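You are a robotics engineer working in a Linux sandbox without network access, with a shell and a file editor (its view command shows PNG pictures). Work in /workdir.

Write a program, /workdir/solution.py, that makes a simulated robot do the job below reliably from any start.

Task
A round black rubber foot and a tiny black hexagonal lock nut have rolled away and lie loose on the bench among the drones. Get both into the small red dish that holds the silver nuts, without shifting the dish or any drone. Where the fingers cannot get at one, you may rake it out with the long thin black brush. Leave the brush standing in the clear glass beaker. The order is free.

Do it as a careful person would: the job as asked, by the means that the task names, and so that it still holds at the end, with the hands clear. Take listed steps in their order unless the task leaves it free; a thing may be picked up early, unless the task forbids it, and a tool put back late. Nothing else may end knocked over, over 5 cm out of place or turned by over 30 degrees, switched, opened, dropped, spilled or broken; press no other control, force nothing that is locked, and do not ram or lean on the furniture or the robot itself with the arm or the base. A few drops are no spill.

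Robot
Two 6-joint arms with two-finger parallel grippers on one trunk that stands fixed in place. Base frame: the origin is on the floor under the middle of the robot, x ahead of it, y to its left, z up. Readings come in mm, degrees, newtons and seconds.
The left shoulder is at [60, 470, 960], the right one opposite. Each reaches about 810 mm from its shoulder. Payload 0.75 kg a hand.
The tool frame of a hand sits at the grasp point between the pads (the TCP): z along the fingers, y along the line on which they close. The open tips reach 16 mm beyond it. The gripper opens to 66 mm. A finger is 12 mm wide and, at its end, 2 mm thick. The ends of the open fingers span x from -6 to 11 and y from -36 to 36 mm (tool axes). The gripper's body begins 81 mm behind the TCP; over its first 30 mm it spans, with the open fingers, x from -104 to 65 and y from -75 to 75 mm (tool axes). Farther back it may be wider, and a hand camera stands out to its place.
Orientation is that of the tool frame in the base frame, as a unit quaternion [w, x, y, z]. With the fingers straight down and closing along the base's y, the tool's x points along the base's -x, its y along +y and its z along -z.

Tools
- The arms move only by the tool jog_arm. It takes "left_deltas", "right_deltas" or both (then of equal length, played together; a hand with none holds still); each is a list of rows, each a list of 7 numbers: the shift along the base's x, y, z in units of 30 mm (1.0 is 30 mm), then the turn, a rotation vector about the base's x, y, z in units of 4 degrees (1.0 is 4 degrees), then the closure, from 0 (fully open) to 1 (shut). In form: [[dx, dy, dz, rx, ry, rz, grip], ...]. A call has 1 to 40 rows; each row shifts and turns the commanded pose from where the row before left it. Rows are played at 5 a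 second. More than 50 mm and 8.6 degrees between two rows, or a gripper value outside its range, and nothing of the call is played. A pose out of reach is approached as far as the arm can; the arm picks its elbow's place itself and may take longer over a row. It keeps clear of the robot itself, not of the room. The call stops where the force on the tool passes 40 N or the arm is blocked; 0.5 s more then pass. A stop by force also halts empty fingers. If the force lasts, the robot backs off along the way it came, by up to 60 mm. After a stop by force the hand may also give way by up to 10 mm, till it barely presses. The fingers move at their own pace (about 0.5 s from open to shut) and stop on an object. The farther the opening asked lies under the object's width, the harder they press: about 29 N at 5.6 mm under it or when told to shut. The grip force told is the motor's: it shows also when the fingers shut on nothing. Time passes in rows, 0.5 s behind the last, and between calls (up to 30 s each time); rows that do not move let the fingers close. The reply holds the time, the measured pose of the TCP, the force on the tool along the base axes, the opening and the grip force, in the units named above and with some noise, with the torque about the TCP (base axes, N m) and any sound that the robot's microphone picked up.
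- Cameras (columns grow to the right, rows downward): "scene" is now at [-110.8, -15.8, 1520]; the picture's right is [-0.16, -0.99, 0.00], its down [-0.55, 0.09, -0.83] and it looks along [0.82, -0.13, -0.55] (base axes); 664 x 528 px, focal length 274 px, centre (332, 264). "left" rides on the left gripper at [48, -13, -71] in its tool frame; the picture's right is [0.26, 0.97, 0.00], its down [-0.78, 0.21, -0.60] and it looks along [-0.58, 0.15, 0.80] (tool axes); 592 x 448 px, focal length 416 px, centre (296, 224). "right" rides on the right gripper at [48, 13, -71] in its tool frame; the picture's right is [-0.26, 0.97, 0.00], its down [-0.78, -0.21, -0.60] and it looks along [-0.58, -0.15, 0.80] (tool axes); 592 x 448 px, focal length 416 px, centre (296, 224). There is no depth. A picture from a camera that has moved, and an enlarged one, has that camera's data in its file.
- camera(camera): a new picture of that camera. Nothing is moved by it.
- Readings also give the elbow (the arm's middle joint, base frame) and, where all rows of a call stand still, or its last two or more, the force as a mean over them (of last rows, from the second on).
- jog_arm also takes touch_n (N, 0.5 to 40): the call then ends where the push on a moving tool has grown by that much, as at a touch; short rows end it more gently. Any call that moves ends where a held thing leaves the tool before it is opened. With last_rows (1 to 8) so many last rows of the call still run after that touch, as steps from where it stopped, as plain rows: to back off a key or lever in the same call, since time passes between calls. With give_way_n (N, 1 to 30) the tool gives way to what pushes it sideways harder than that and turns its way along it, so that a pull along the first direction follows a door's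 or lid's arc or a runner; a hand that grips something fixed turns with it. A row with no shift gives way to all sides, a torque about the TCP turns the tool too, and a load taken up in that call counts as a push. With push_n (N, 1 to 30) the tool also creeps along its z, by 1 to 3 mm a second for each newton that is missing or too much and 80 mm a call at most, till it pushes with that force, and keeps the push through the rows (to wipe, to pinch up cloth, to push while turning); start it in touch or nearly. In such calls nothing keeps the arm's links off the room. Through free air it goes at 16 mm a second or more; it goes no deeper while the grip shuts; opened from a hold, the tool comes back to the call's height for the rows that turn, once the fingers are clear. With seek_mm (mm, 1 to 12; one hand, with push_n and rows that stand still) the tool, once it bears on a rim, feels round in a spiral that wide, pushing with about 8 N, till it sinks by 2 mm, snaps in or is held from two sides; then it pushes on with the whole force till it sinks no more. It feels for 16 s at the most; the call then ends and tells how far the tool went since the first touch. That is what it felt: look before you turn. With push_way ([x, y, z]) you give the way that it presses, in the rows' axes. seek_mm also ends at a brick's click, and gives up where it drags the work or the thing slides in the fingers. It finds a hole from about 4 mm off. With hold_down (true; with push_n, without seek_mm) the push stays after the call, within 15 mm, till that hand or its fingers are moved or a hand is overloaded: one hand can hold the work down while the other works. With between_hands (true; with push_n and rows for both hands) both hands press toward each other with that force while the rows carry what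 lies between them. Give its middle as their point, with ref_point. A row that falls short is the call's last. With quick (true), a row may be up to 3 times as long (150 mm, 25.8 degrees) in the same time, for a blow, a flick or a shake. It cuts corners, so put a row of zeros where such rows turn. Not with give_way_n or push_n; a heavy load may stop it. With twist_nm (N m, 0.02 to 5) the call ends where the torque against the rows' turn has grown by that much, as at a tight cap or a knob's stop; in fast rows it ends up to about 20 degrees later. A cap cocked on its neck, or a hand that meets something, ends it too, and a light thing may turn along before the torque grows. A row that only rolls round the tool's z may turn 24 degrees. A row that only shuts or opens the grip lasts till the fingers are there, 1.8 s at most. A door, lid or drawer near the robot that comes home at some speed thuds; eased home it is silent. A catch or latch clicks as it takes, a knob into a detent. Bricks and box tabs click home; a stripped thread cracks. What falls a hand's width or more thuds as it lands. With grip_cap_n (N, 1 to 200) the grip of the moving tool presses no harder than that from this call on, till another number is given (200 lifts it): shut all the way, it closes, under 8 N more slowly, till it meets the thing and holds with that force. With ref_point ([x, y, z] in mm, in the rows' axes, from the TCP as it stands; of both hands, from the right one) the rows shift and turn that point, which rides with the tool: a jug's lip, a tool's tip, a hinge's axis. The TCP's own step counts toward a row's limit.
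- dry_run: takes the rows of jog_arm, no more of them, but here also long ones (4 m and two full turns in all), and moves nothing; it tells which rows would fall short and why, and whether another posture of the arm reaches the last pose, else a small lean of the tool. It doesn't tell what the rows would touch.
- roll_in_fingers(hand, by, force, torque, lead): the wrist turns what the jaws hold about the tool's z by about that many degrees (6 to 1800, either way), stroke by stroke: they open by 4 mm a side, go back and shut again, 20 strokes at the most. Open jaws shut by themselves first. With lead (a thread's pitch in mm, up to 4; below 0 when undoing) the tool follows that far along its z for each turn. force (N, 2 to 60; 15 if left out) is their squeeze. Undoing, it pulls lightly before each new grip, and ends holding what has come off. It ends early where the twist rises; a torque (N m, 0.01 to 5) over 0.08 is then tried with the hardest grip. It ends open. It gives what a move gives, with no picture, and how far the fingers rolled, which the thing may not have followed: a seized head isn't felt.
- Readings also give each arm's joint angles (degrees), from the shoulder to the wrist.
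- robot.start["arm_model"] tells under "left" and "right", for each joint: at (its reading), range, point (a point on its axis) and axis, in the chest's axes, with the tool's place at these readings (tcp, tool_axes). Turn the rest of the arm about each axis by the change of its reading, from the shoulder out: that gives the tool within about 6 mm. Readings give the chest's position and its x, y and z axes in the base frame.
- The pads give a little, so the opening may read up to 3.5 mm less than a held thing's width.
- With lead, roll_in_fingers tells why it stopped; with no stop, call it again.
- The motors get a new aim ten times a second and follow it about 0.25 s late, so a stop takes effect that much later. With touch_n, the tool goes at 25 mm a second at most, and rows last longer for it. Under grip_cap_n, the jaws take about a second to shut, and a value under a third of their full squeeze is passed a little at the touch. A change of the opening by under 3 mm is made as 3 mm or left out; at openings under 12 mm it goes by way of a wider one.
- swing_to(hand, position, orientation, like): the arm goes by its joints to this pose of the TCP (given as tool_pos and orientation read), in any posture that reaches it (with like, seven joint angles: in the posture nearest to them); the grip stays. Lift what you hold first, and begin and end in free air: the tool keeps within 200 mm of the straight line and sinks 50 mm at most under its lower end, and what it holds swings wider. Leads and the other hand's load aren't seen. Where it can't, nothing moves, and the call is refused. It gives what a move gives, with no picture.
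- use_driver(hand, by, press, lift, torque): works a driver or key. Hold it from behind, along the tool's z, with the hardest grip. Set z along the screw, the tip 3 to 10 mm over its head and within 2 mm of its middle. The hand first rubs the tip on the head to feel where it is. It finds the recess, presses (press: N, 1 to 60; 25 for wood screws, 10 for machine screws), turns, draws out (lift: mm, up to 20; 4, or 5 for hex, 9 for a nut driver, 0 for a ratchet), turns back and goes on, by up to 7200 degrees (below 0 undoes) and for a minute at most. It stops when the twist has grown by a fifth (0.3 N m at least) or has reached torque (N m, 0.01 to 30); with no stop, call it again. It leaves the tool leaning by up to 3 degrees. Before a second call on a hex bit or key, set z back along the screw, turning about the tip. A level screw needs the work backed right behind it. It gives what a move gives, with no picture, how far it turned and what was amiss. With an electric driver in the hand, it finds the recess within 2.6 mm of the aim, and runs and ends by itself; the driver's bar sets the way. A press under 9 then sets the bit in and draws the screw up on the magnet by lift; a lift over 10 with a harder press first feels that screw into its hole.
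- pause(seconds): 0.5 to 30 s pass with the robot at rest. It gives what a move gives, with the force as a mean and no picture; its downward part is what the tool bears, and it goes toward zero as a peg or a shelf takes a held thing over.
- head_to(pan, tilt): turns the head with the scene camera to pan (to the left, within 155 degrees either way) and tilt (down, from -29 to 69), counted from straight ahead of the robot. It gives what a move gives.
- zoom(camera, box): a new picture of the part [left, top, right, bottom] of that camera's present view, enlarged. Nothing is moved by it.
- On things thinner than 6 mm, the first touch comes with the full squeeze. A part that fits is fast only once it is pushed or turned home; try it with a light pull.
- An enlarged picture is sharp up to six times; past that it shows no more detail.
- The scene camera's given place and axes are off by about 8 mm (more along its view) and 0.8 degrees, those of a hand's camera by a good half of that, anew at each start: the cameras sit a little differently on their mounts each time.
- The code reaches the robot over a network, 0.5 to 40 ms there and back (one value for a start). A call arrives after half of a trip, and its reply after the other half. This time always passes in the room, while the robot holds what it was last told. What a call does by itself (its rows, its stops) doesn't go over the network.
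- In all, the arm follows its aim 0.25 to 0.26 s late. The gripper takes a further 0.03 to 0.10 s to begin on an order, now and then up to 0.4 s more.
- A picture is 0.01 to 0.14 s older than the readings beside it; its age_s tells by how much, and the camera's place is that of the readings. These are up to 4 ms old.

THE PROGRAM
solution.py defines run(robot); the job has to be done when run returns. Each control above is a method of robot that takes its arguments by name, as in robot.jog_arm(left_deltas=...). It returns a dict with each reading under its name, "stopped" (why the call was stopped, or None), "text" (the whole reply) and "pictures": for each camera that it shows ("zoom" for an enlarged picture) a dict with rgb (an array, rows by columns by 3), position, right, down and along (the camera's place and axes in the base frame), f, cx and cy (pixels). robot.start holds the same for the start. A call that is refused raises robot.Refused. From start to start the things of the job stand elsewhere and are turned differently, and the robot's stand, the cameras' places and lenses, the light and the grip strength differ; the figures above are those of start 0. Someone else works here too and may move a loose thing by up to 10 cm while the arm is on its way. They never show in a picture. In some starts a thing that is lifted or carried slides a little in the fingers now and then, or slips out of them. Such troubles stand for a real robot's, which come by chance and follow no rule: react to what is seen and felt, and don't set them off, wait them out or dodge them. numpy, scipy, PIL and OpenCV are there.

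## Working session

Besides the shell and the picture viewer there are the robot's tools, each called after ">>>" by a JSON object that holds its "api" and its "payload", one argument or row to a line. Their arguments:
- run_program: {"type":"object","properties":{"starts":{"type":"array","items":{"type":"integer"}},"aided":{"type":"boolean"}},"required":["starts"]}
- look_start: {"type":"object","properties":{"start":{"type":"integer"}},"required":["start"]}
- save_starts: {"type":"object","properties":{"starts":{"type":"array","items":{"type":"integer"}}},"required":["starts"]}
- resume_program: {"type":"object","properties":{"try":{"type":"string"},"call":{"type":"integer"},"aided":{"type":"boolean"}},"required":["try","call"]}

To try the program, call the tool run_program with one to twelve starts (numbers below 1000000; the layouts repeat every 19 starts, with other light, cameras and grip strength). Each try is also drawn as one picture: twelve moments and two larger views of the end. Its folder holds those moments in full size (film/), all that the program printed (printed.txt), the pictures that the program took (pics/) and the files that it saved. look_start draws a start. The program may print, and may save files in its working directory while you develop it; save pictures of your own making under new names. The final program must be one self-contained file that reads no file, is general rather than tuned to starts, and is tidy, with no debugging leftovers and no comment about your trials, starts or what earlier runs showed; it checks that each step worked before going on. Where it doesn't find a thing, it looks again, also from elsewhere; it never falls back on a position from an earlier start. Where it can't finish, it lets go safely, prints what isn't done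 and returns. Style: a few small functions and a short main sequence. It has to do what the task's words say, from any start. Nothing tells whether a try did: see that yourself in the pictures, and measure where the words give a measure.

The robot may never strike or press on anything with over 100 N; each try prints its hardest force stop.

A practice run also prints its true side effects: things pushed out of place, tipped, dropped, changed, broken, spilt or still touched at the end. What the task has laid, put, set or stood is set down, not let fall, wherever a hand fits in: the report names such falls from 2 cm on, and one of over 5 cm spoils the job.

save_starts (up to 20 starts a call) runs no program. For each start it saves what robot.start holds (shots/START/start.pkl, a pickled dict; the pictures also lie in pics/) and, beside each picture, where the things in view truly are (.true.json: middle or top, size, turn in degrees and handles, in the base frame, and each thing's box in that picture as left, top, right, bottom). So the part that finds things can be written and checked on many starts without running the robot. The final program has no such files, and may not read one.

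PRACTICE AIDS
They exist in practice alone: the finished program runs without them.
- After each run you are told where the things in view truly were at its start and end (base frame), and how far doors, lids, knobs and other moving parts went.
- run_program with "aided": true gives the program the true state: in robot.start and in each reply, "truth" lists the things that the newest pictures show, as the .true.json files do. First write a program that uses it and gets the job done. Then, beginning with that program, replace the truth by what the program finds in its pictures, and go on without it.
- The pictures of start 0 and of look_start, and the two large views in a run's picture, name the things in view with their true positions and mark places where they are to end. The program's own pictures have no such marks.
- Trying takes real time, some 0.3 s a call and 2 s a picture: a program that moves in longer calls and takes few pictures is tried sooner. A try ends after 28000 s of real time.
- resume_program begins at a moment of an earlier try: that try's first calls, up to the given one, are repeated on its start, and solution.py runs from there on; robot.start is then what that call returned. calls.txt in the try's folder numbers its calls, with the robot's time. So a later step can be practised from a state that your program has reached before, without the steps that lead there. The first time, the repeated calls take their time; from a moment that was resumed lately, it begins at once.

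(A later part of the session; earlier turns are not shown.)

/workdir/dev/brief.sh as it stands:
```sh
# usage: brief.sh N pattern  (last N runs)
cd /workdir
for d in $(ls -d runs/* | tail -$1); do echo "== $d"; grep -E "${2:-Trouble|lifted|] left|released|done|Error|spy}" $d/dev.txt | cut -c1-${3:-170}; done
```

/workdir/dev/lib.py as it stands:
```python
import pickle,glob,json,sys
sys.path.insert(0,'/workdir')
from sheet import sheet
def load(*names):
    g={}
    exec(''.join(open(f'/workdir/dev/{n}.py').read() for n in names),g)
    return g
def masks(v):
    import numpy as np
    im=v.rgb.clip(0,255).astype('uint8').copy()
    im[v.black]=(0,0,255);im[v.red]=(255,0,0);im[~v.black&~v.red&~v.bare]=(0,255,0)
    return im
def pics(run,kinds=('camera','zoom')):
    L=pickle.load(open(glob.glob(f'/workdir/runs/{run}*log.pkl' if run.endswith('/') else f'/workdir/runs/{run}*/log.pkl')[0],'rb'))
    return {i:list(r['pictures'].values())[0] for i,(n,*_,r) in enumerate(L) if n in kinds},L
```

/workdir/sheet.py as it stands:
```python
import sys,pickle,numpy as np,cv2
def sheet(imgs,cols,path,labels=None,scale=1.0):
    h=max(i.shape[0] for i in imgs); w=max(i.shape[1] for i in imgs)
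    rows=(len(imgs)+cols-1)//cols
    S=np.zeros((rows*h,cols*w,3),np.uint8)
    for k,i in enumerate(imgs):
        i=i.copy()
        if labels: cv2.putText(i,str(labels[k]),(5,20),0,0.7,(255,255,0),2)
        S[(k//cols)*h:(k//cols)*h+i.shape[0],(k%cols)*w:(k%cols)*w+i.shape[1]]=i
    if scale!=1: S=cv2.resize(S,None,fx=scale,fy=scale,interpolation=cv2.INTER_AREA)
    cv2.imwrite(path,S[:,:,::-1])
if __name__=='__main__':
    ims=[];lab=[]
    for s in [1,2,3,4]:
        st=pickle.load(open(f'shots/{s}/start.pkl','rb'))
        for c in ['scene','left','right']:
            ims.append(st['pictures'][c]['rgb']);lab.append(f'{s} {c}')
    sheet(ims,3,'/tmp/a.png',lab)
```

>>> {"api": "run_program", "payload": {
  "starts": [40,41,42,43,44,45,46,47,48,49],
  "aided": true
}}

```text
start 40: the program ran to its end; ended at 252 s after 224 calls; force stops 0; side effects: none; picture: runs/032_start40/film.png
truly, at the start (base frame, mm): rubber foot middle [389.0, -117.0, 911.0], turned -82.0 degrees; nut dish middle [480.0, -120.0, 911.0], turned -90.0 degrees; lock nut middle [360.0, -313.0, 904.0], turned -70.0 degrees; flux brush middle [347.0, 52.0, 906.0], turned -90.0 degrees; lab beaker middle [434.0, 258.0, 947.0], turned 36.0 degrees; propeller nut middle [391.0, -275.0, 938.0], turned -90.0 degrees; long-range drone motor middle [391.0, -275.0, 920.0], turned to 0.0 degrees (shut 0.0, open 360.0); spare nut middle [461.0, -118.0, 906.0], turned -67.0 degrees; spare nut middle [468.0, -141.0, 906.0], turned -84.0 degrees; spare nut middle [463.0, -92.0, 906.0], turned -71.0 degrees; spare nut middle [494.0, -144.0, 906.0], turned -55.0 degrees; spare nut middle [497.0, -121.0, 906.0], turned -41.0 degrees; spare nut middle [496.0, -98.0, 906.0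], turned -75.0 degrees; calibration key middle [605.0, 563.0, 945.0], slid to -0.0 (shut 0.0, open 2.0); propeller middle [532.0, -241.0, 904.0], turned 157.0 degrees; pitch stick middle [653.0, 571.0, 969.0], turned to 0.0 degrees (shut 0.0, open 24.0)
truly, at the end (base frame, mm): rubber foot middle [478.0, -108.0, 913.0], turned -124.0 degrees; nut dish middle [480.0, -120.0, 911.0], turned -90.0 degrees; flux brush middle [444.0, 236.0, 972.0], turned 122.0 degrees; lab beaker middle [434.0, 258.0, 947.0], turned 36.0 degrees; cargo drone tracking ball middle [362.0, -609.0, 1109.0], turned 178.0 degrees; cargo drone tracking ball middle [361.0, -593.0, 1076.0], turned 178.0 degrees; screw-on propeller middle [323.0, -525.0, 1000.0], turned -90.0 degrees; cargo drone motor middle [329.0, -536.0, 987.0], turned to -0.0 degrees (shut 0.0, open 360.0); propeller nut middle [362.0, -518.0, 938.0], turned -90.0 degrees; long-range drone motor middle [362.0, -518.0, 920.0], turned to 0.0 degrees (shut 0.0, open 360.0); propeller nut middle [391.0, -275.0, 938.0], turned -90.0 degrees; long-range drone motor middle [391.0, -275.0, 920.0], turned to 0.0 degrees (shut 0.0, open 360.0); long-range drone middle [485.0, -405.0, 945.0], turned -94.0 degrees; screw-on propeller middle [535.0, -532.0, 1000.0], turned -90.0 degrees; cargo drone motor middle [541.0, -543.0, 987.0], turned to -0.0 degrees (shut 0.0, open 360.0); cargo drone middle [439.0, -678.0, 1000.0], turned 178.0 degrees
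truly, parts that move: long-range drone motor turns from 0 (shut) to 360 (open) degrees: 0 at the start, 0 to 0 on the way, 0 at the end; calibration key slides from 0 (shut) to 2 (open) mm: -0 at the start, -0 to -0 on the way, -0 at the end; pitch stick turns from 0 (shut) to 24 (open) degrees: 0 at the start, 0 to 0 on the way, 0 at the end; cargo drone motor turns from 0 (shut) to 360 (open) degrees: -0 at the start, -0 to -0 on the way, -0 at the end; long-range drone motor turns from 0 (shut) to 360 (open) degrees: 0 at the start, 0 to 0 on the way, 0 at the end; long-range drone motor turns from 0 (shut) to 360 (open) degrees: 0 at the start, 0 to 0 on the way, 0 at the end; cargo drone motor turns from 0 (shut) to 360 (open) degrees: -0 at the start, -0 to -0 on the way, -0 at the end; long-range drone motor turns from 0 (shut) to 360 (open) degrees: 0 at the start, 0 to 0 on the way, 0 at the end

start 41: the program ran to its end; ended at 177 s after 143 calls; force stops 0; side effects: none; picture: runs/032_start41/film.png
truly, at the start (base frame, mm): rubber foot middle [320.0, 4.0, 911.0], turned 52.0 degrees; nut dish middle [449.0, 69.0, 911.0], turned -46.0 degrees; flux brush middle [347.0, 152.0, 906.0], turned -90.0 degrees; lab beaker middle [434.0, 396.0, 947.0], turned -10.0 degrees; cargo drone tracking ball middle [362.0, -509.0, 1109.0], turned 178.0 degrees; cargo drone tracking ball middle [361.0, -493.0, 1076.0], turned 178.0 degrees; screw-on propeller middle [323.0, -425.0, 1000.0], turned -90.0 degrees; cargo drone motor middle [329.0, -436.0, 987.0], turned to -0.0 degrees (shut 0.0, open 360.0); propeller nut middle [362.0, -418.0, 938.0], turned -90.0 degrees; cargo drone middle [439.0, -578.0, 1000.0], turned 178.0 degrees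; long-range drone motor middle [362.0, -418.0, 920.0], turned to 0.0 degrees (shut 0.0, open 360.0); screw-on propeller middle [535.0, -432.0, 1000.0], turned -90.0 degrees; screw-on propeller middle [310.0, -720.0, 1000.0], turned -90.0 degrees; cargo drone motor middle [541.0, -443.0, 987.0], turned to -0.0 degrees (shut 0.0, open 360.0); cargo drone motor middle [320.0, -713.0, 987.0], turned to -0.0 degrees (shut 0.0, open 360.0); cargo drone tracking ball middle [567.0, -536.0, 1000.0], turned 178.0 degrees
truly, at the end (base frame, mm): rubber foot middle [446.0, 76.0, 913.0], turned 49.0 degrees; nut dish middle [449.0, 69.0, 911.0], turned -46.0 degrees; lock nut middle [464.0, 63.0, 906.0], turned -117.0 degrees; flux brush middle [447.0, 375.0, 971.0], turned 124.0 degrees; lab beaker middle [435.0, 396.0, 947.0], turned -11.0 degrees; cargo drone tracking ball middle [362.0, -509.0, 1109.0], turned 178.0 degrees; cargo drone tracking ball middle [361.0, -493.0, 1076.0], turned 178.0 degrees; screw-on propeller middle [323.0, -425.0, 1000.0], turned -90.0 degrees; cargo drone motor middle [329.0, -436.0, 987.0], turned to -0.0 degrees (shut 0.0, open 360.0); long-range drone motor middle [362.0, -418.0, 920.0], turned to 0.0 degrees (shut 0.0, open 360.0); cargo drone middle [439.0, -578.0, 1000.0], turned 178.0 degrees; screw-on propeller middle [535.0, -432.0, 1000.0], turned -90.0 degrees; screw-on propeller middle [310.0, -720.0, 1000.0], turned -90.0 degrees; cargo drone motor middle [541.0, -443.0, 987.0], turned to -0.0 degrees (shut 0.0, open 360.0); cargo drone motor middle [320.0, -713.0, 987.0], turned to -0.0 degrees (shut 0.0, open 360.0); cargo drone tracking ball middle [567.0, -536.0, 1000.0], turned 178.0 degrees
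truly, parts that move: cargo drone motor turns from 0 (shut) to 360 (open) degrees: -0 at the start, -0 to -0 on the way, -0 at the end; long-range drone motor turns from 0 (shut) to 360 (open) degrees: 0 at the start, 0 to 0 on the way, 0 at the end; cargo drone motor turns from 0 (shut) to 360 (open) degrees: -0 at the start, -0 to -0 on the way, -0 at the end; cargo drone motor turns from 0 (shut) to 360 (open) degrees: -0 at the start, -0 to -0 on the way, -0 at the end; long-range drone motor turns from 0 (shut) to 360 (open) degrees: 0 at the start, 0 to 0 on the way, 0 at the end; long-range drone motor turns from 0 (shut) to 360 (open) degrees: 0 at the start, 0 to 0 on the way, 0 at the end; long-range drone motor turns from 0 (shut) to 360 (open) degrees: 0 at the start, 0 to 0 on the way, 0 at the end; long-range drone motor turns from 0 (shut) to 360 (open) degrees: 0 at the start, 0 to 0 on the way, 0 at the end

start 42: the program ran to its end; ended at 209 s after 186 calls; force stops 0; side effects: none; picture: runs/032_start42/film.png
truly, at the start (base frame, mm): rubber foot middle [360.0, -198.0, 911.0], turned -88.0 degrees; nut dish middle [449.0, -89.0, 911.0], turned -87.0 degrees; lock nut middle [360.0, -313.0, 904.0], turned -70.0 degrees; flux brush middle [347.0, 52.0, 906.0], turned -90.0 degrees; lab beaker middle [544.0, 247.0, 947.0], turned 72.0 degrees; propeller nut middle [391.0, -275.0, 938.0], turned -90.0 degrees; long-range drone motor middle [391.0, -275.0, 920.0], turned to 0.0 degrees (shut 0.0, open 360.0); spare nut middle [464.0, -112.0, 906.0], turned -51.0 degrees; propeller middle [532.0, -241.0, 904.0], turned 157.0 degrees; long-range drone middle [485.0, -405.0, 945.0], turned -94.0 degrees; screw-on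 propeller middle [323.0, -525.0, 1000.0], turned -90.0 degrees; cargo drone motor middle [329.0, -536.0, 987.0], turned to -0.0 degrees (shut 0.0, open 360.0); propeller nut middle [590.0, -286.0, 938.0], turned -90.0 degrees; calibration key middle [605.0, 563.0, 945.0], slid to -0.0 (shut 0.0, open 2.0); long-range drone motor middle [590.0, -286.0, 920.0], turned to 0.0 degrees (shut 0.0, open 360.0); cargo drone tracking ball middle [361.0, -593.0, 1076.0], turned 178.0 degrees
truly, at the end (base frame, mm): rubber foot middle [446.0, -75.0, 913.0], turned -58.0 degrees; nut dish middle [449.0, -89.0, 911.0], turned -87.0 degrees; lock nut middle [360.0, -313.0, 904.0], turned -70.0 degrees; flux brush middle [563.0, 234.0, 971.0], turned 148.0 degrees; lab beaker middle [544.0, 247.0, 947.0], turned 71.0 degrees; cargo drone tracking ball middle [362.0, -609.0, 1109.0], turned 178.0 degrees; cargo drone tracking ball middle [361.0, -593.0, 1076.0], turned 178.0 degrees; screw-on propeller middle [323.0, -525.0, 1000.0], turned -90.0 degrees; cargo drone motor middle [329.0, -536.0, 987.0], turned to -0.0 degrees (shut 0.0, open 360.0); propeller nut middle [362.0, -518.0, 938.0], turned -90.0 degrees; long-range drone motor middle [362.0, -518.0, 920.0], turned to 0.0 degrees (shut 0.0, open 360.0); propeller nut middle [391.0, -275.0, 938.0], turned -90.0 degrees; long-range drone motor middle [391.0, -275.0, 920.0], turned to 0.0 degrees (shut 0.0, open 360.0); screw-on propeller middle [535.0, -532.0, 1000.0], turned -90.0 degrees; long-range drone middle [485.0, -405.0, 945.0], turned -94.0 degrees; cargo drone motor middle [541.0, -543.0, 987.0], turned to -0.0 degrees (shut 0.0, open 360.0)
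truly, parts that move: long-range drone motor turns from 0 (shut) to 360 (open) degrees: 0 at the start, 0 to 0 on the way, 0 at the end; cargo drone motor turns from 0 (shut) to 360 (open) degrees: -0 at the start, -0 to -0 on the way, -0 at the end; calibration key slides from 0 (shut) to 2 (open) mm: -0 at the start, -0 to -0 on the way, -0 at the end; long-range drone motor turns from 0 (shut) to 360 (open) degrees: 0 at the start, 0 to 0 on the way, 0 at the end; long-range drone motor turns from 0 (shut) to 360 (open) degrees: 0 at the start, 0 to 0 on the way, 0 at the end; cargo drone motor turns from 0 (shut) to 360 (open) degrees: -0 at the start, -0 to -0 on the way, -0 at the end; cargo drone motor turns from 0 (shut) to 360 (open) degrees: -0 at the start, -0 to -0 on the way, -0 at the end; long-range drone motor turns from 0 (shut) to 360 (open) degrees: 0 at the start, 0 to 0 on the way, 0 at the end

start 43: the program ran to its end; ended at 183 s after 141 calls; force stops 0; side effects: none; picture: runs/032_start43/film.png
truly, at the start (base frame, mm): rubber foot middle [383.0, -51.0, 911.0], turned -35.0 degrees; nut dish middle [494.0, 27.0, 911.0], turned -55.0 degrees; lock nut middle [410.0, -213.0, 904.0], turned -70.0 degrees; flux brush middle [397.0, 152.0, 906.0], turned -90.0 degrees; lab beaker middle [604.0, 274.0, 947.0], turned 91.0 degrees; propeller nut middle [441.0, -175.0, 938.0], turned -90.0 degrees; long-range drone motor middle [441.0, -175.0, 920.0], turned to 0.0 degrees (shut 0.0, open 360.0); spare nut middle [464.0, 41.0, 906.0], turned -36.0 degrees; spare nut middle [478.0, 18.0, 906.0], turned -31.0 degrees; spare nut middle [494.0, 54.0, 906.0], turned -39.0 degrees; spare nut middle [508.0, 36.0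, 906.0], turned -6.0 degrees; spare nut middle [496.0, 3.0, 906.0], turned -48.0 degrees; spare nut middle [519.0, 15.0, 906.0], turned -19.0 degrees; screw-on propeller middle [373.0, -425.0, 1000.0], turned -90.0 degrees; cargo drone motor middle [379.0, -436.0, 987.0], turned to -0.0 degrees (shut 0.0, open 360.0); long-range drone middle [535.0, -305.0, 945.0], turned -94.0 degrees
truly, at the end (base frame, mm): rubber foot middle [485.0, 37.0, 913.0], turned -42.0 degrees; nut dish middle [494.0, 27.0, 911.0], turned -55.0 degrees; lock nut middle [514.0, 8.0, 906.0], turned 20.0 degrees; flux brush middle [608.0, 258.0, 977.0], turned 128.0 degrees; lab beaker middle [604.0, 274.0, 947.0], turned 91.0 degrees; cargo drone tracking ball middle [412.0, -509.0, 1109.0], turned 178.0 degrees; cargo drone tracking ball middle [411.0, -493.0, 1076.0], turned 178.0 degrees; screw-on propeller middle [373.0, -425.0, 1000.0], turned -90.0 degrees; cargo drone motor middle [379.0, -436.0, 987.0], turned to -0.0 degrees (shut 0.0, open 360.0); propeller nut middle [412.0, -418.0, 938.0], turned -90.0 degrees; long-range drone motor middle [412.0, -418.0, 920.0], turned to 0.0 degrees (shut 0.0, open 360.0); cargo drone middle [489.0, -578.0, 1000.0], turned 178.0 degrees; screw-on propeller middle [360.0, -720.0, 1000.0], turned -90.0 degrees; cargo drone motor middle [370.0, -713.0, 987.0], turned to -0.0 degrees (shut 0.0, open 360.0); screw-on propeller middle [585.0, -432.0, 1000.0], turned -90.0 degrees; cargo drone motor middle [591.0, -443.0, 987.0], turned to -0.0 degrees (shut 0.0, open 360.0)
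truly, parts that move: long-range drone motor turns from 0 (shut) to 360 (open) degrees: 0 at the start, 0 to 0 on the way, 0 at the end; cargo drone motor turns from 0 (shut) to 360 (open) degrees: -0 at the start, -0 to -0 on the way, -0 at the end; cargo drone motor turns from 0 (shut) to 360 (open) degrees: -0 at the start, -0 to -0 on the way, -0 at the end; cargo drone motor turns from 0 (shut) to 360 (open) degrees: -0 at the start, -0 to -0 on the way, -0 at the end; long-range drone motor turns from 0 (shut) to 360 (open) degrees: 0 at the start, 0 to 0 on the way, 0 at the end; long-range drone motor turns from 0 (shut) to 360 (open) degrees: 0 at the start, 0 to 0 on the way, 0 at the end; cargo drone motor turns from 0 (shut) to 360 (open) degrees: -0 at the start, -0 to -0 on the way, -0 at the end; long-range drone motor turns from 0 (shut) to 360 (open) degrees: 0 at the start, 0 to 0 on the way, 0 at the end

start 44: the program ran to its end; ended at 191 s after 155 calls; force stops 0; side effects: none; picture: runs/032_start44/film.png
truly, at the start (base frame, mm): rubber foot middle [481.0, -56.0, 911.0], turned 44.0 degrees; nut dish middle [436.0, 61.0, 911.0], turned 11.0 degrees; lock nut middle [360.0, -263.0, 904.0], turned -70.0 degrees; flux brush middle [347.0, 102.0, 906.0], turned -90.0 degrees; lab beaker middle [517.0, 209.0, 947.0], turned 94.0 degrees; cargo drone tracking ball middle [362.0, -559.0, 1109.0], turned 178.0 degrees; cargo drone tracking ball middle [361.0, -543.0, 1076.0], turned 178.0 degrees; screw-on propeller middle [323.0, -475.0, 1000.0], turned -90.0 degrees; cargo drone motor middle [329.0, -486.0, 987.0], turned to -0.0 degrees (shut 0.0, open 360.0); propeller nut middle [362.0, -468.0, 938.0],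 turned -90.0 degrees; long-range drone motor middle [362.0, -468.0, 920.0], turned to 0.0 degrees (shut 0.0, open 360.0); cargo drone middle [439.0, -628.0, 1000.0], turned 178.0 degrees; screw-on propeller middle [535.0, -482.0, 1000.0], turned -90.0 degrees; cargo drone motor middle [541.0, -493.0, 987.0], turned to -0.0 degrees (shut 0.0, open 360.0); long-range drone middle [485.0, -355.0, 945.0], turned -94.0 degrees; spare nut middle [411.0, 72.0, 906.0], turned 26.0 degrees
truly, at the end (base frame, mm): rubber foot middle [429.0, 57.0, 913.0], turned 65.0 degrees; nut dish middle [436.0, 61.0, 911.0], turned 11.0 degrees; lock nut middle [454.0, 65.0, 906.0], turned -92.0 degrees; flux brush middle [517.0, 192.0, 977.0], turned 117.0 degrees; lab beaker middle [517.0, 209.0, 947.0], turned 94.0 degrees; cargo drone tracking ball middle [362.0, -559.0, 1109.0], turned 178.0 degrees; cargo drone tracking ball middle [361.0, -543.0, 1076.0], turned 178.0 degrees; screw-on propeller middle [323.0, -475.0, 1000.0], turned -90.0 degrees; cargo drone motor middle [329.0, -486.0, 987.0], turned to -0.0 degrees (shut 0.0, open 360.0); propeller nut middle [362.0, -468.0, 938.0], turned -90.0 degrees; long-range drone motor middle [362.0, -468.0, 920.0], turned to 0.0 degrees (shut 0.0, open 360.0); cargo drone middle [439.0, -628.0, 1000.0], turned 178.0 degrees; screw-on propeller middle [535.0, -482.0, 1000.0], turned -90.0 degrees; cargo drone motor middle [541.0, -493.0, 987.0], turned to -0.0 degrees (shut 0.0, open 360.0); propeller nut middle [391.0, -225.0, 938.0], turned -90.0 degrees; long-range drone middle [485.0, -355.0, 945.0], turned -94.0 degrees
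truly, parts that move: cargo drone motor turns from 0 (shut) to 360 (open) degrees: -0 at the start, -0 to -0 on the way, -0 at the end; long-range drone motor turns from 0 (shut) to 360 (open) degrees: 0 at the start, 0 to 0 on the way, 0 at the end; cargo drone motor turns from 0 (shut) to 360 (open) degrees: -0 at the start, -0 to -0 on the way, -0 at the end; long-range drone motor turns from 0 (shut) to 360 (open) degrees: 0 at the start, 0 to 0 on the way, 0 at the end; long-range drone motor turns from 0 (shut) to 360 (open) degrees: 0 at the start, 0 to 0 on the way, 0 at the end; cargo drone motor turns from 0 (shut) to 360 (open) degrees: -0 at the start, -0 to -0 on the way, -0 at the end; long-range drone motor turns from 0 (shut) to 360 (open) degrees: 0 at the start, 0 to 0 on the way, 0 at the end; long-range drone motor turns from 0 (shut) to 360 (open) degrees: 0 at the start, 0 to 0 on the way, 0 at the end

start 45: the program ran to its end; ended at 185 s after 149 calls; force stops 0; side effects: none; picture: runs/032_start45/film.png
truly, at the start (base frame, mm): rubber foot middle [377.0, -143.0, 911.0], turned 45.0 degrees; nut dish middle [516.0, -59.0, 911.0], turned 107.0 degrees; lock nut middle [410.0, -313.0, 904.0], turned -70.0 degrees; flux brush middle [397.0, 52.0, 906.0], turned -90.0 degrees; lab beaker middle [606.0, 271.0, 947.0], turned 144.0 degrees; propeller nut middle [441.0, -275.0, 938.0], turned -90.0 degrees; long-range drone motor middle [441.0, -275.0, 920.0], turned to 0.0 degrees (shut 0.0, open 360.0); spare nut middle [499.0, -63.0, 906.0], turned 156.0 degrees; spare nut middle [507.0, -85.0, 906.0], turned 122.0 degrees; spare nut middle [496.0, -40.0, 906.0], turned 142.0 degrees; spare nut middle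 [522.0, -35.0, 906.0], turned 113.0 degrees; spare nut middle [540.0, -82.0, 906.0], turned 126.0 degrees; spare nut middle [534.0, -55.0, 906.0], turned 130.0 degrees; calibration key middle [655.0, 563.0, 945.0], slid to -0.0 (shut 0.0, open 2.0); screw-on propeller middle [373.0, -525.0, 1000.0], turned -90.0 degrees; propeller middle [581.0, -241.0, 904.0], turned 157.0 degrees
truly, at the end (base frame, mm): rubber foot middle [522.0, -71.0, 913.0], turned 7.0 degrees; nut dish middle [516.0, -59.0, 911.0], turned 107.0 degrees; lock nut middle [528.0, -44.0, 906.0], turned 178.0 degrees; flux brush middle [618.0, 251.0, 971.0], turned 131.0 degrees; lab beaker middle [606.0, 271.0, 947.0], turned 144.0 degrees; cargo drone tracking ball middle [411.0, -609.0, 1109.0], turned 178.0 degrees; cargo drone tracking ball middle [411.0, -593.0, 1076.0], turned 178.0 degrees; screw-on propeller middle [373.0, -525.0, 1000.0], turned -90.0 degrees; cargo drone motor middle [379.0, -536.0, 987.0], turned to -0.0 degrees (shut 0.0, open 360.0); propeller nut middle [411.0, -518.0, 938.0], turned -90.0 degrees; long-range drone motor middle [411.0, -518.0, 920.0], turned to 0.0 degrees (shut 0.0, open 360.0); propeller nut middle [441.0, -275.0, 938.0], turned -90.0 degrees; long-range drone motor middle [441.0, -275.0, 920.0], turned to 0.0 degrees (shut 0.0, open 360.0); long-range drone middle [534.0, -405.0, 945.0], turned -94.0 degrees; screw-on propeller middle [585.0, -532.0, 1000.0], turned -90.0 degrees; cargo drone middle [489.0, -678.0, 1000.0], turned 178.0 degrees
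truly, parts that move: long-range drone motor turns from 0 (shut) to 360 (open) degrees: 0 at the start, 0 to 0 on the way, 0 at the end; calibration key slides from 0 (shut) to 2 (open) mm: -0 at the start, -0 to -0 on the way, -0 at the end; cargo drone motor turns from 0 (shut) to 360 (open) degrees: -0 at the start, -0 to -0 on the way, -0 at the end; long-range drone motor turns from 0 (shut) to 360 (open) degrees: 0 at the start, 0 to 0 on the way, 0 at the end; long-range drone motor turns from 0 (shut) to 360 (open) degrees: 0 at the start, 0 to 0 on the way, 0 at the end; cargo drone motor turns from 0 (shut) to 360 (open) degrees: -0 at the start, -0 to -0 on the way, -0 at the end; cargo drone motor turns from 0 (shut) to 360 (open) degrees: -0 at the start, -0 to -0 on the way, -0 at the end; long-range drone motor turns from 0 (shut) to 360 (open) degrees: 0 at the start, 0 to 0 on the way, 0 at the end

start 46: the program ran to its end; ended at 209 s after 167 calls; force stops 0; side effects: none; picture: runs/032_start46/film.png
truly, at the start (base frame, mm): rubber foot middle [462.0, -156.0, 911.0], turned -162.0 degrees; nut dish middle [506.0, -3.0, 911.0], turned 67.0 degrees; lock nut middle [410.0, -263.0, 904.0], turned -70.0 degrees; flux brush middle [397.0, 102.0, 906.0], turned -90.0 degrees; lab beaker middle [480.0, 129.0, 947.0], turned 83.0 degrees; propeller nut middle [441.0, -225.0, 938.0], turned -90.0 degrees; long-range drone motor middle [441.0, -225.0, 920.0], turned to 0.0 degrees (shut 0.0, open 360.0); spare nut middle [483.0, -17.0, 906.0], turned 82.0 degrees; spare nut middle [510.0, -36.0, 906.0], turned 86.0 degrees; screw-on propeller middle [373.0, -475.0, 1000.0], turned -90.0 degrees; spare nut middle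 [522.0, -12.0, 906.0], turned 90.0 degrees; cargo drone motor middle [379.0, -486.0, 987.0], turned to -0.0 degrees (shut 0.0, open 360.0); long-range drone middle [534.0, -355.0, 945.0], turned -94.0 degrees; propeller middle [581.0, -191.0, 904.0], turned 157.0 degrees; long-range drone motor middle [411.0, -468.0, 920.0], turned to 0.0 degrees (shut 0.0, open 360.0); calibration key middle [655.0, 613.0, 945.0], slid to -0.0 (shut 0.0, open 2.0)
truly, at the end (base frame, mm): rubber foot middle [504.0, -18.0, 913.0], turned -97.0 degrees; nut dish middle [506.0, -3.0, 911.0], turned 67.0 degrees; lock nut middle [515.0, 10.0, 906.0], turned -178.0 degrees; flux brush middle [476.0, 102.0, 985.0], turned 122.0 degrees; lab beaker middle [480.0, 129.0, 947.0], turned 84.0 degrees; cargo drone tracking ball middle [411.0, -559.0, 1109.0], turned 178.0 degrees; cargo drone tracking ball middle [411.0, -543.0, 1076.0], turned 178.0 degrees; screw-on propeller middle [373.0, -475.0, 1000.0], turned -90.0 degrees; cargo drone motor middle [379.0, -486.0, 987.0], turned to -0.0 degrees (shut 0.0, open 360.0); propeller nut middle [411.0, -468.0, 938.0], turned -90.0 degrees; long-range drone motor middle [411.0, -468.0, 920.0], turned to 0.0 degrees (shut 0.0, open 360.0); cargo drone middle [489.0, -628.0, 1000.0], turned 178.0 degrees; propeller nut middle [441.0, -225.0, 938.0], turned -90.0 degrees; screw-on propeller middle [585.0, -482.0, 1000.0], turned -90.0 degrees; long-range drone motor middle [441.0, -225.0, 920.0], turned to 0.0 degrees (shut 0.0, open 360.0); cargo drone motor middle [591.0, -493.0, 987.0], turned to -0.0 degrees (shut 0.0, open 360.0)
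truly, parts that move: long-range drone motor turns from 0 (shut) to 360 (open) degrees: 0 at the start, 0 to 0 on the way, 0 at the end; cargo drone motor turns from 0 (shut) to 360 (open) degrees: -0 at the start, -0 to -0 on the way, -0 at the end; long-range drone motor turns from 0 (shut) to 360 (open) degrees: 0 at the start, 0 to 0 on the way, 0 at the end; calibration key slides from 0 (shut) to 2 (open) mm: -0 at the start, -0 to -0 on the way, -0 at the end; cargo drone motor turns from 0 (shut) to 360 (open) degrees: -0 at the start, -0 to -0 on the way, -0 at the end; cargo drone motor turns from 0 (shut) to 360 (open) degrees: -0 at the start, -0 to -0 on the way, -0 at the end; cargo drone motor turns from 0 (shut) to 360 (open) degrees: -0 at the start, -0 to -0 on the way, -0 at the end; long-range drone motor turns from 0 (shut) to 360 (open) degrees: 0 at the start, 0 to 0 on the way, 0 at the end

start 47: the program ran to its end; ended at 192 s after 155 calls; force stops 0; side effects: none; picture: runs/032_start47/film.png
truly, at the start (base frame, mm): rubber foot middle [402.0, -163.0, 911.0], turned -112.0 degrees; nut dish middle [505.0, 6.0, 911.0], turned -29.0 degrees; lock nut middle [410.0, -263.0, 904.0], turned -70.0 degrees; flux brush middle [397.0, 102.0, 906.0], turned -90.0 degrees; lab beaker middle [578.0, 278.0, 947.0], turned -65.0 degrees; propeller nut middle [441.0, -225.0, 938.0], turned -90.0 degrees; long-range drone motor middle [441.0, -225.0, 920.0], turned to 0.0 degrees (shut 0.0, open 360.0); spare nut middle [494.0, -10.0, 906.0], turned -6.0 degrees; spare nut middle [517.0, -15.0, 906.0], turned -23.0 degrees; spare nut middle [533.0, 6.0, 906.0], turned 6.0 degrees; screw-on propeller middle [373.0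, -475.0, 1000.0], turned -90.0 degrees; cargo drone motor middle [379.0, -486.0, 987.0], turned to -0.0 degrees (shut 0.0, open 360.0); long-range drone middle [534.0, -355.0, 945.0], turned -94.0 degrees; propeller middle [581.0, -191.0, 904.0], turned 157.0 degrees; calibration key middle [655.0, 613.0, 945.0], slid to -0.0 (shut 0.0, open 2.0); propeller nut middle [411.0, -468.0, 938.0], turned -90.0 degrees
truly, at the end (base frame, mm): rubber foot middle [498.0, 14.0, 913.0], turned -87.0 degrees; nut dish middle [505.0, 6.0, 911.0], turned -29.0 degrees; lock nut middle [532.0, -4.0, 906.0], turned -56.0 degrees; flux brush middle [583.0, 252.0, 973.0], turned 119.0 degrees; lab beaker middle [579.0, 279.0, 947.0], turned -66.0 degrees; cargo drone tracking ball middle [411.0, -543.0, 1076.0], turned 178.0 degrees; screw-on propeller middle [373.0, -475.0, 1000.0], turned -90.0 degrees; cargo drone motor middle [379.0, -486.0, 987.0], turned to -0.0 degrees (shut 0.0, open 360.0); propeller nut middle [411.0, -468.0, 938.0], turned -90.0 degrees; long-range drone motor middle [411.0, -468.0, 920.0], turned to 0.0 degrees (shut 0.0, open 360.0); cargo drone middle [489.0, -628.0, 1000.0], turned 178.0 degrees; propeller nut middle [441.0, -225.0, 938.0], turned -90.0 degrees; screw-on propeller middle [585.0, -482.0, 1000.0], turned -90.0 degrees; cargo drone motor middle [591.0, -493.0, 987.0], turned to -0.0 degrees (shut 0.0, open 360.0); long-range drone motor middle [441.0, -225.0, 920.0], turned to 0.0 degrees (shut 0.0, open 360.0); long-range drone middle [534.0, -355.0, 945.0], turned -94.0 degrees
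truly, parts that move: long-range drone motor turns from 0 (shut) to 360 (open) degrees: 0 at the start, 0 to 0 on the way, 0 at the end; cargo drone motor turns from 0 (shut) to 360 (open) degrees: -0 at the start, -0 to -0 on the way, -0 at the end; calibration key slides from 0 (shut) to 2 (open) mm: -0 at the start, -0 to -0 on the way, -0 at the end; cargo drone motor turns from 0 (shut) to 360 (open) degrees: -0 at the start, -0 to -0 on the way, -0 at the end; long-range drone motor turns from 0 (shut) to 360 (open) degrees: 0 at the start, 0 to 0 on the way, 0 at the end; cargo drone motor turns from 0 (shut) to 360 (open) degrees: -0 at the start, -0 to -0 on the way, -0 at the end; long-range drone motor turns from 0 (shut) to 360 (open) degrees: 0 at the start, 0 to 0 on the way, 0 at the end; long-range drone motor turns from 0 (shut) to 360 (open) degrees: 0 at the start, 0 to 0 on the way, 0 at the end

start 48: the program ran to its end; ended at 203 s after 158 calls; force stops 0; side effects: none; picture: runs/032_start48/film.png
truly, at the start (base frame, mm): rubber foot middle [411.0, -87.0, 911.0], turned -20.0 degrees; nut dish middle [519.0, -6.0, 911.0], turned 76.0 degrees; lock nut middle [410.0, -263.0, 904.0], turned -70.0 degrees; flux brush middle [397.0, 102.0, 906.0], turned -90.0 degrees; lab beaker middle [549.0, 253.0, 947.0], turned 16.0 degrees; propeller nut middle [441.0, -225.0, 938.0], turned -90.0 degrees; long-range drone motor middle [441.0, -225.0, 920.0], turned to 0.0 degrees (shut 0.0, open 360.0); spare nut middle [499.0, -24.0, 906.0], turned 91.0 degrees; spare nut middle [503.0, -1.0, 906.0], turned 125.0 degrees; spare nut middle [511.0, 21.0, 906.0], turned 111.0 degrees; spare nut middle [528.0, -38.0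, 906.0], turned 95.0 degrees; spare nut middle [537.0, -12.0, 906.0], turned 99.0 degrees; spare nut middle [536.0, 11.0, 906.0], turned 82.0 degrees; screw-on propeller middle [373.0, -475.0, 1000.0], turned -90.0 degrees; propeller middle [581.0, -191.0, 904.0], turned 157.0 degrees; long-range drone middle [534.0, -355.0, 945.0], turned -94.0 degrees
truly, at the end (base frame, mm): rubber foot middle [519.0, -16.0, 913.0], turned 9.0 degrees; nut dish middle [519.0, -6.0, 911.0], turned 76.0 degrees; lock nut middle [526.0, 7.0, 906.0], turned 44.0 degrees; flux brush middle [569.0, 239.0, 971.0], turned 138.0 degrees; lab beaker middle [549.0, 253.0, 947.0], turned 16.0 degrees; cargo drone tracking ball middle [411.0, -559.0, 1109.0], turned 178.0 degrees; cargo drone tracking ball middle [411.0, -543.0, 1076.0], turned 178.0 degrees; screw-on propeller middle [373.0, -475.0, 1000.0], turned -90.0 degrees; cargo drone motor middle [379.0, -486.0, 987.0], turned to -0.0 degrees (shut 0.0, open 360.0); propeller nut middle [411.0, -468.0, 938.0], turned -90.0 degrees; long-range drone motor middle [411.0, -468.0, 920.0], turned to 0.0 degrees (shut 0.0, open 360.0); cargo drone middle [489.0, -628.0, 1000.0], turned 178.0 degrees; propeller nut middle [441.0, -225.0, 938.0], turned -90.0 degrees; screw-on propeller middle [585.0, -482.0, 1000.0], turned -90.0 degrees; cargo drone motor middle [591.0, -493.0, 987.0], turned to -0.0 degrees (shut 0.0, open 360.0); long-range drone motor middle [441.0, -225.0, 920.0], turned to 0.0 degrees (shut 0.0, open 360.0)
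truly, parts that move: long-range drone motor turns from 0 (shut) to 360 (open) degrees: 0 at the start, 0 to 0 on the way, 0 at the end; long-range drone motor turns from 0 (shut) to 360 (open) degrees: 0 at the start, 0 to 0 on the way, 0 at the end; long-range drone motor turns from 0 (shut) to 360 (open) degrees: 0 at the start, 0 to 0 on the way, 0 at the end; cargo drone motor turns from 0 (shut) to 360 (open) degrees: -0 at the start, -0 to -0 on the way, -0 at the end; cargo drone motor turns from 0 (shut) to 360 (open) degrees: -0 at the start, -0 to -0 on the way, -0 at the end; cargo drone motor turns from 0 (shut) to 360 (open) degrees: -0 at the start, -0 to -0 on the way, -0 at the end; long-range drone motor turns from 0 (shut) to 360 (open) degrees: 0 at the start, 0 to 0 on the way, 0 at the end; box clasp turns from 0 (shut) to 120 (open) degrees: 0 at the start, 0 to 0 on the way, 0 at the end

start 49: the program ran to its end; ended at 194 s after 151 calls; force stops 0; side effects: none; picture: runs/032_start49/film.png
truly, at the start (base frame, mm): rubber foot middle [487.0, -222.0, 911.0], turned 115.0 degrees; nut dish middle [558.0, -79.0, 911.0], turned 19.0 degrees; lock nut middle [460.0, -313.0, 904.0], turned -70.0 degrees; flux brush middle [447.0, 52.0, 906.0], turned -90.0 degrees; lab beaker middle [614.0, 229.0, 947.0], turned -164.0 degrees; propeller nut middle [491.0, -275.0, 938.0], turned -90.0 degrees; long-range drone motor middle [491.0, -275.0, 920.0], turned to 0.0 degrees (shut 0.0, open 360.0); spare nut middle [537.0, -104.0, 906.0], turned 38.0 degrees; spare nut middle [532.0, -72.0, 906.0], turned 35.0 degrees; spare nut middle [553.0, -63.0, 906.0], turned 68.0 degrees; spare nut middle [563.0, -97.0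, 906.0], turned 43.0 degrees; spare nut middle [576.0, -58.0, 906.0], turned 55.0 degrees; spare nut middle [582.0, -84.0, 906.0], turned 26.0 degrees
truly, at the end (base frame, mm): rubber foot middle [550.0, -86.0, 913.0], turned -178.0 degrees; nut dish middle [558.0, -79.0, 911.0], turned 19.0 degrees; lock nut middle [573.0, -70.0, 906.0], turned 52.0 degrees; flux brush middle [621.0, 209.0, 975.0], turned 135.0 degrees; lab beaker middle [614.0, 230.0, 947.0], turned -164.0 degrees; cargo drone tracking ball middle [462.0, -609.0, 1109.0], turned 178.0 degrees; cargo drone tracking ball middle [461.0, -593.0, 1076.0], turned 178.0 degrees; screw-on propeller middle [423.0, -525.0, 1000.0], turned -90.0 degrees; cargo drone motor middle [429.0, -536.0, 987.0], turned to -0.0 degrees (shut 0.0, open 360.0); propeller nut middle [462.0, -518.0, 938.0], turned -90.0 degrees; long-range drone motor middle [462.0, -518.0, 920.0], turned to 0.0 degrees (shut 0.0, open 360.0); propeller nut middle [491.0, -275.0, 938.0], turned -90.0 degrees; long-range drone motor middle [491.0, -275.0, 920.0], turned to 0.0 degrees (shut 0.0, open 360.0); long-range drone middle [585.0, -405.0, 945.0], turned -94.0 degrees; cargo drone middle [539.0, -678.0, 1000.0], turned 178.0 degrees
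truly, parts that move: long-range drone motor turns from 0 (shut) to 360 (open) degrees: 0 at the start, 0 to 0 on the way, 0 at the end; cargo drone motor turns from 0 (shut) to 360 (open) degrees: -0 at the start, -0 to -0 on the way, -0 at the end; long-range drone motor turns from 0 (shut) to 360 (open) degrees: 0 at the start, 0 to 0 on the way, 0 at the end; long-range drone motor turns from 0 (shut) to 360 (open) degrees: 0 at the start, 0 to 0 on the way, 0 at the end; long-range drone motor turns from 0 (shut) to 360 (open) degrees: 0 at the start, 0 to 0 on the way, 0 at the end; training drone motor turns from 0 (shut) to 360 (open) degrees: -0 at the start, -0 to -0 on the way, -0 at the end; scout drone motor turns from 0 (shut) to 360 (open) degrees: -0 at the start, -0 to -0 on the way, -0 at the end; scout drone motor turns from 0 (shut) to 360 (open) degrees: -0 at the start, -0 to -0 on the way, -0 at the end
```

```bash
cd /workdir; grep -v "mount" runs/032_start40/dev.txt | head -32 | cut -c1-200; tail -2 runs/032_start40/dev.txt | cut -c1-200; echo;  grep -v "mount\|contents" runs/032_start42/dev.txt | head -22 | cut -c1-200; sh dev/brief.sh 10 "Trouble|done|Error|spy" 150
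```

```text
[10 7] contents s(-2,-19) s(-26,-15) s(-22,10) s(0,16) s(27,15) s(21,-17)
[10 7] bench scene beaker [440. 258. 995.] dish (([ 482.3, -128.2]), 284) sights [[[361.0, -326.0]], [[393.0, -126.0]], [[340.0, 95.0]]] placed ['s']
Trouble: no hand reaches both the lock nut and the dish
[15 7] contents s(-23,10) s(0,17) s(-2,-18) s(21,-16) s(-26,-15) s(27,16)
[15 7] bench scene beaker [440. 258. 995.] dish (([ 483. , -128.3]), 289) sights [[], [[393.0, -126.0]], [[340.0, 96.0]]] placed ['s']
[18 12] contents s(-1,-18) s(-21,12) s(1,18) s(21,-16) s(-25,-15) s(27,16)
[18 12] bench right beaker [440. 258. 995.] dish (([ 483. , -128.3]), 289) sights [[], [[393.0, -126.0], [390.0, -125.0]], [[340.0, 96.0]]] placed ['s']
[21 15] contents s(-1,-18) s(-21,11) s(22,-17) s(-25,-15) s(28,16) s(1,18)
[21 15] bench right beaker [440. 258. 995.] dish (([ 483. , -128.3]), 289) sights [[], [[393.0, -126.0], [390.0, -125.0], [389.0, -128.0]], [[340.0, 96.0]]] placed ['s']
[23 19] bench right beaker [440. 258. 995.] dish (([ 483. , -128.3]), 289) sights [[], [[393.0, -126.0], [390.0, -125.0], [389.0, -128.0]], [[340.0, 96.0]]] placed ['s']
[25 22] bench right beaker [440. 258. 995.] dish (([ 483. , -128.3]), 289) sights [[], [[393.0, -126.0], [390.0, -125.0], [389.0, -128.0]], [[340.0, 96.0]]] placed ['s']
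[28 24] contents r(36,27) s(-1,-17) s(-24,-14) s(2,18) s(22,-16) s(-20,12)
[28 24] bench right beaker [440. 258. 995.] dish (([ 483. , -128.3]), 289) sights [[], [[393.0, -126.0], [390.0, -125.0], [389.0, -128.0], [391.0, -125.0]], [[340.0, 96.0]]] placed ['s']
[33 32] contents s(-2,-19) s(20,-18) s(-25,-15) s(-22,11) s(27,15) s(1,18)
[33 32] bench left beaker [440. 258. 995.] dish (([ 483. , -128.3]), 289) sights [[], [[393.0, -126.0], [390.0, -125.0], [389.0, -128.0], [391.0, -125.0], [399.0, -121.0]], [[340.0, 96.0], [337.0, 97.
[35 35] bench left beaker [440. 258. 995.] dish (([ 483. , -128.3]), 289) sights [[], [[393.0, -126.0], [390.0, -125.0], [389.0, -128.0], [391.0, -125.0], [399.0, -121.0]], [[340.0, 96.0], [337.0, 97.
[37 38] bench left beaker [440. 258. 995.] dish (([ 483. , -128.3]), 289) sights [[], [[393.0, -126.0], [390.0, -125.0], [389.0, -128.0], [391.0, -125.0], [399.0, -121.0]], [[340.0, 96.0], [337.0, 97.
[39 41] bench left beaker [440. 258. 995.] dish (([ 483. , -128.3]), 289) sights [[], [[393.0, -126.0], [390.0, -125.0], [389.0, -128.0], [391.0, -125.0], [399.0, -121.0]], [[340.0, 96.0], [337.0, 97.
[41 44] bench left beaker [440. 258. 995.] dish (([ 483. , -128.3]), 289) sights [[], [[393.0, -126.0], [390.0, -125.0], [389.0, -128.0], [391.0, -125.0], [399.0, -121.0]], [[340.0, 96.0], [337.0, 97.
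Trouble: the lock nut or its goal is nowhere in sight
[48 48] contents s(-23,10) s(0,17) s(-2,-17) s(21,-16) s(-26,-15) s(27,16)
[48 48] bench scene beaker [440. 258. 995.] dish (([ 483.1, -128.4]), 286) sights [[[361.0, -326.0]], [[393.0, -126.0]], [[340.0, 96.0]]] placed ['s']
Trouble: no hand reaches both the lock nut and the dish
[53 48] contents s(-25,-14) s(-23,10) s(0,17) s(-2,-18) s(21,-16) s(27,16)
[53 48] bench scene beaker [440. 258. 995.] dish (([ 483. , -128.4]), 289) sights [[], [[393.0, -126.0]], [[340.0, 96.0]]] placed ['s']
[53 48] plan rubber foot 2.2 right tilt 5 swing -10 elbow 85
[56 55] locate rubber foot [-3.7  0.4  0. ] ('true', [389.0, -117.0, 911.0], 0, ([  0. ,  -8.8, -11. ]))
[56 55] track [ 0. -0.  0.] 99
Trouble: the rubber foot is no longer before the fingers
[66 64] contents s(-23,10) s(28,16) s(0,17) s(-2,-18) s(22,-16) s(-25,-15)
[66 64] bench scene beaker [440. 258. 995.] dish (([ 483.1, -128.5]), 289) sights [[], [[348.0, -167.0]], [[340.0, 96.0]]] placed ['s']
[66 64] plan rubber foot 1.7 right tilt 5 swing 0 elbow 102
[224 252] bench scene beaker [440. 258. 995.] dish (([ 483.1, -128.4]), 286) sights [[[362.0, -327.0]], [], [[500.0, 276.0]]] placed ['r', 'b', 's']
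Not done: lock nut

[10 7] bench scene beaker [555. 269. 995.] dish (([453. , -73.2]), 327) sights [[[363.0, -298.0]], [[365.0, -183.0]], [[345.0, 119.0]]] placed ['s']
Trouble: no hand reaches both the lock nut and the dish
[15 7] bench scene beaker [555. 269. 995.] dish (([453.1, -73.1]), 330) sights [[], [[365.0, -183.0]], [[345.0, 119.0]]] placed ['s']
[18 13] bench right beaker [555. 269. 995.] dish (([453.1, -73.1]), 330) sights [[], [[365.0, -183.0]], [[345.0, 119.0]]] placed ['s']
[21 15] bench right beaker [555. 269. 995.] dish (([453.1, -73.1]), 330) sights [[], [[365.0, -183.0]], [[345.0, 119.0]]] placed ['s']
[23 18] bench right beaker [555. 269. 995.] dish (([453.1, -73.1]), 330) sights [[[361.0, -312.0]], [[365.0, -183.0], [364.0, -198.0]], [[345.0, 119.0]]] placed ['s']
Trouble: no hand reaches both the lock nut and the dish
[30 22] bench scene beaker [555. 269. 995.] dish (([453.1, -73.1]), 324) sights [[], [[365.0, -183.0]], [[345.0, 119.0]]] placed ['s']
[33 27] bench right beaker [555. 269. 995.] dish (([453.1, -73.1]), 324) sights [[], [[365.0, -183.0]], [[345.0, 119.0]]] placed ['s']
[36 29] bench right beaker [555. 269. 995.] dish (([453.1, -73.1]), 324) sights [[], [[365.0, -183.0]], [[345.0, 119.0]]] placed ['s']
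[38 33] bench right beaker [555. 269. 995.] dish (([453.1, -73.1]), 324) sights [[], [[365.0, -183.0], [364.0, -198.0]], [[345.0, 119.0]]] placed ['s']
[40 36] bench right beaker [555. 269. 995.] dish (([453.1, -73.1]), 324) sights [[], [[365.0, -183.0], [364.0, -198.0]], [[345.0, 119.0]]] placed ['s']
[42 39] bench right beaker [555. 269. 995.] dish (([453.1, -73.1]), 324) sights [[], [[365.0, -183.0], [364.0, -198.0]], [[345.0, 119.0]]] placed ['s']
[46 46] bench left beaker [555. 269. 995.] dish (([453.1, -73.1]), 324) sights [[], [[365.0, -183.0], [364.0, -198.0]], [[345.0, 119.0], [352.0, 98.0]]] placed ['s']
[48 49] bench left beaker [555. 269. 995.] dish (([453.1, -73.1]), 324) sights [[], [[365.0, -183.0], [364.0, -198.0]], [[345.0, 119.0], [352.0, 98.0]]] placed ['s']
[50 52] bench left beaker [555. 269. 995.] dish (([453.1, -73.1]), 324) sights [[], [[365.0, -183.0], [364.0, -198.0]], [[345.0, 119.0], [352.0, 98.0]]] placed ['s']
[52 55] bench left beaker [555. 269. 995.] dish (([453.1, -73.1]), 324) sights [[], [[365.0, -183.0], [364.0, -198.0]], [[345.0, 119.0], [352.0, 98.0]]] placed ['s']
[54 58] bench left beaker [555. 269. 995.] dish (([453.1, -73.1]), 324) sights [[], [[365.0, -183.0], [364.0, -198.0]], [[345.0, 119.0], [352.0, 98.0]]] placed ['s']
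Trouble: the lock nut or its goal is nowhere in sight
[61 62] bench scene beaker [555. 269. 995.] dish (([453.1, -73.1]), 327) sights [[[363.0, -298.0]], [[365.0, -183.0]], [[344.0, 117.0]]] placed ['s']
[61 62] plan rubber foot 3.0 right tilt 5 swing 0 elbow 101
[64 68] locate rubber foot [ -4.3 -13.7   0. ] ('true', [360.0, -198.0, 911.0], 0, ([  1.1,   0.9, -11. ]))
== runs/032_start40
Trouble: no hand reaches both the lock nut and the dish
Trouble: the lock nut or its goal is nowhere in sight
Trouble: no hand reaches both the lock nut and the dish
Trouble: the rubber foot is no longer before the fingers
Trouble: the lock nut or its goal is nowhere in sight
Trouble: no hand reaches both the lock nut and the dish
Trouble: the lock nut or its goal is nowhere in sight
Not done: lock nut
== runs/032_start41
All done.
== runs/032_start42
Trouble: no hand reaches both the lock nut and the dish
Trouble: no hand reaches both the lock nut and the dish
Trouble: the lock nut or its goal is nowhere in sight
Trouble: the rubber foot is no longer before the fingers
Trouble: no hand reaches both the lock nut and the dish
All done.
== runs/032_start43
All done.
== runs/032_start44
Trouble: the lock nut is no longer before the fingers
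All done.
== runs/032_start45
All done.
== runs/032_start46
Trouble: the lock nut is no longer before the fingers
All done.
== runs/032_start47
Trouble: the lock nut is no longer before the fingers
All done.
== runs/032_start48
All done.
== runs/032_start49
All done.
```

```bash
cd /workdir; grep -n "contents\|placed" runs/032_start42/dev.txt | sed 's/beaker.*sights//' | tail -12 | cut -c1-200; python - <<'E'
import sys;sys.path.insert(0,'/workdir/dev')
from lib import *
import re
P,L=pics('032_start42/')
ks=[int(m[1]) for l in open('/workdir/runs/032_start42/dev.txt') if (m:=re.match(r'\[(\d+) \d+\] contents.* l\(',l))]
P2,_=pics('032_start40/')
sheet([P[k]['rgb'] for k in ks[:2]]+[P2[28]['rgb']],3,'/tmp/a.png',ks[:2]+[28],0.8)
E
```

```text
48:[74 77] contents s(-1,-18) s(-21,11) s(22,-17) s(-25,-15) s(28,16) s(1,18)
49:[74 77] bench scene  [[[363.0, -298.0]], [[336.0, -255.0]], [[345.0, 119.0]]] placed ['s']
68:[117 130] contents r(14,-1) s(-21,11) s(28,15) s(1,18) s(-25,-15)
69:[117 130] bench scene  [[[363.0, -298.0]], [], [[345.0, 119.0]]] placed ['s', 'r']
84:[171 198] contents r(14,-2) s(-21,11) s(-24,-15) s(28,15) s(1,18)
85:[171 198] bench scene  [[[363.0, -298.0]], [], []] placed ['s', 'r']
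87:[176 198] contents r(14,-2) s(-21,11) s(-25,-15) s(28,15) s(1,18)
88:[176 198] bench scene  [[], [], []] placed ['b', 's', 'r']
90:[179 204] contents r(16,0) l(25,15) s(2,18) s(-24,-14) s(-21,12) s(-1,-17)
91:[179 204] bench right  [[], [], []] placed ['b', 'l', 's', 'r']
92:[186 209] contents r(14,-1) s(-21,12) s(1,18) s(28,15) s(-24,-14)
93:[186 209] bench scene  [[], [], []] placed ['b', 'l', 's', 'r']
```

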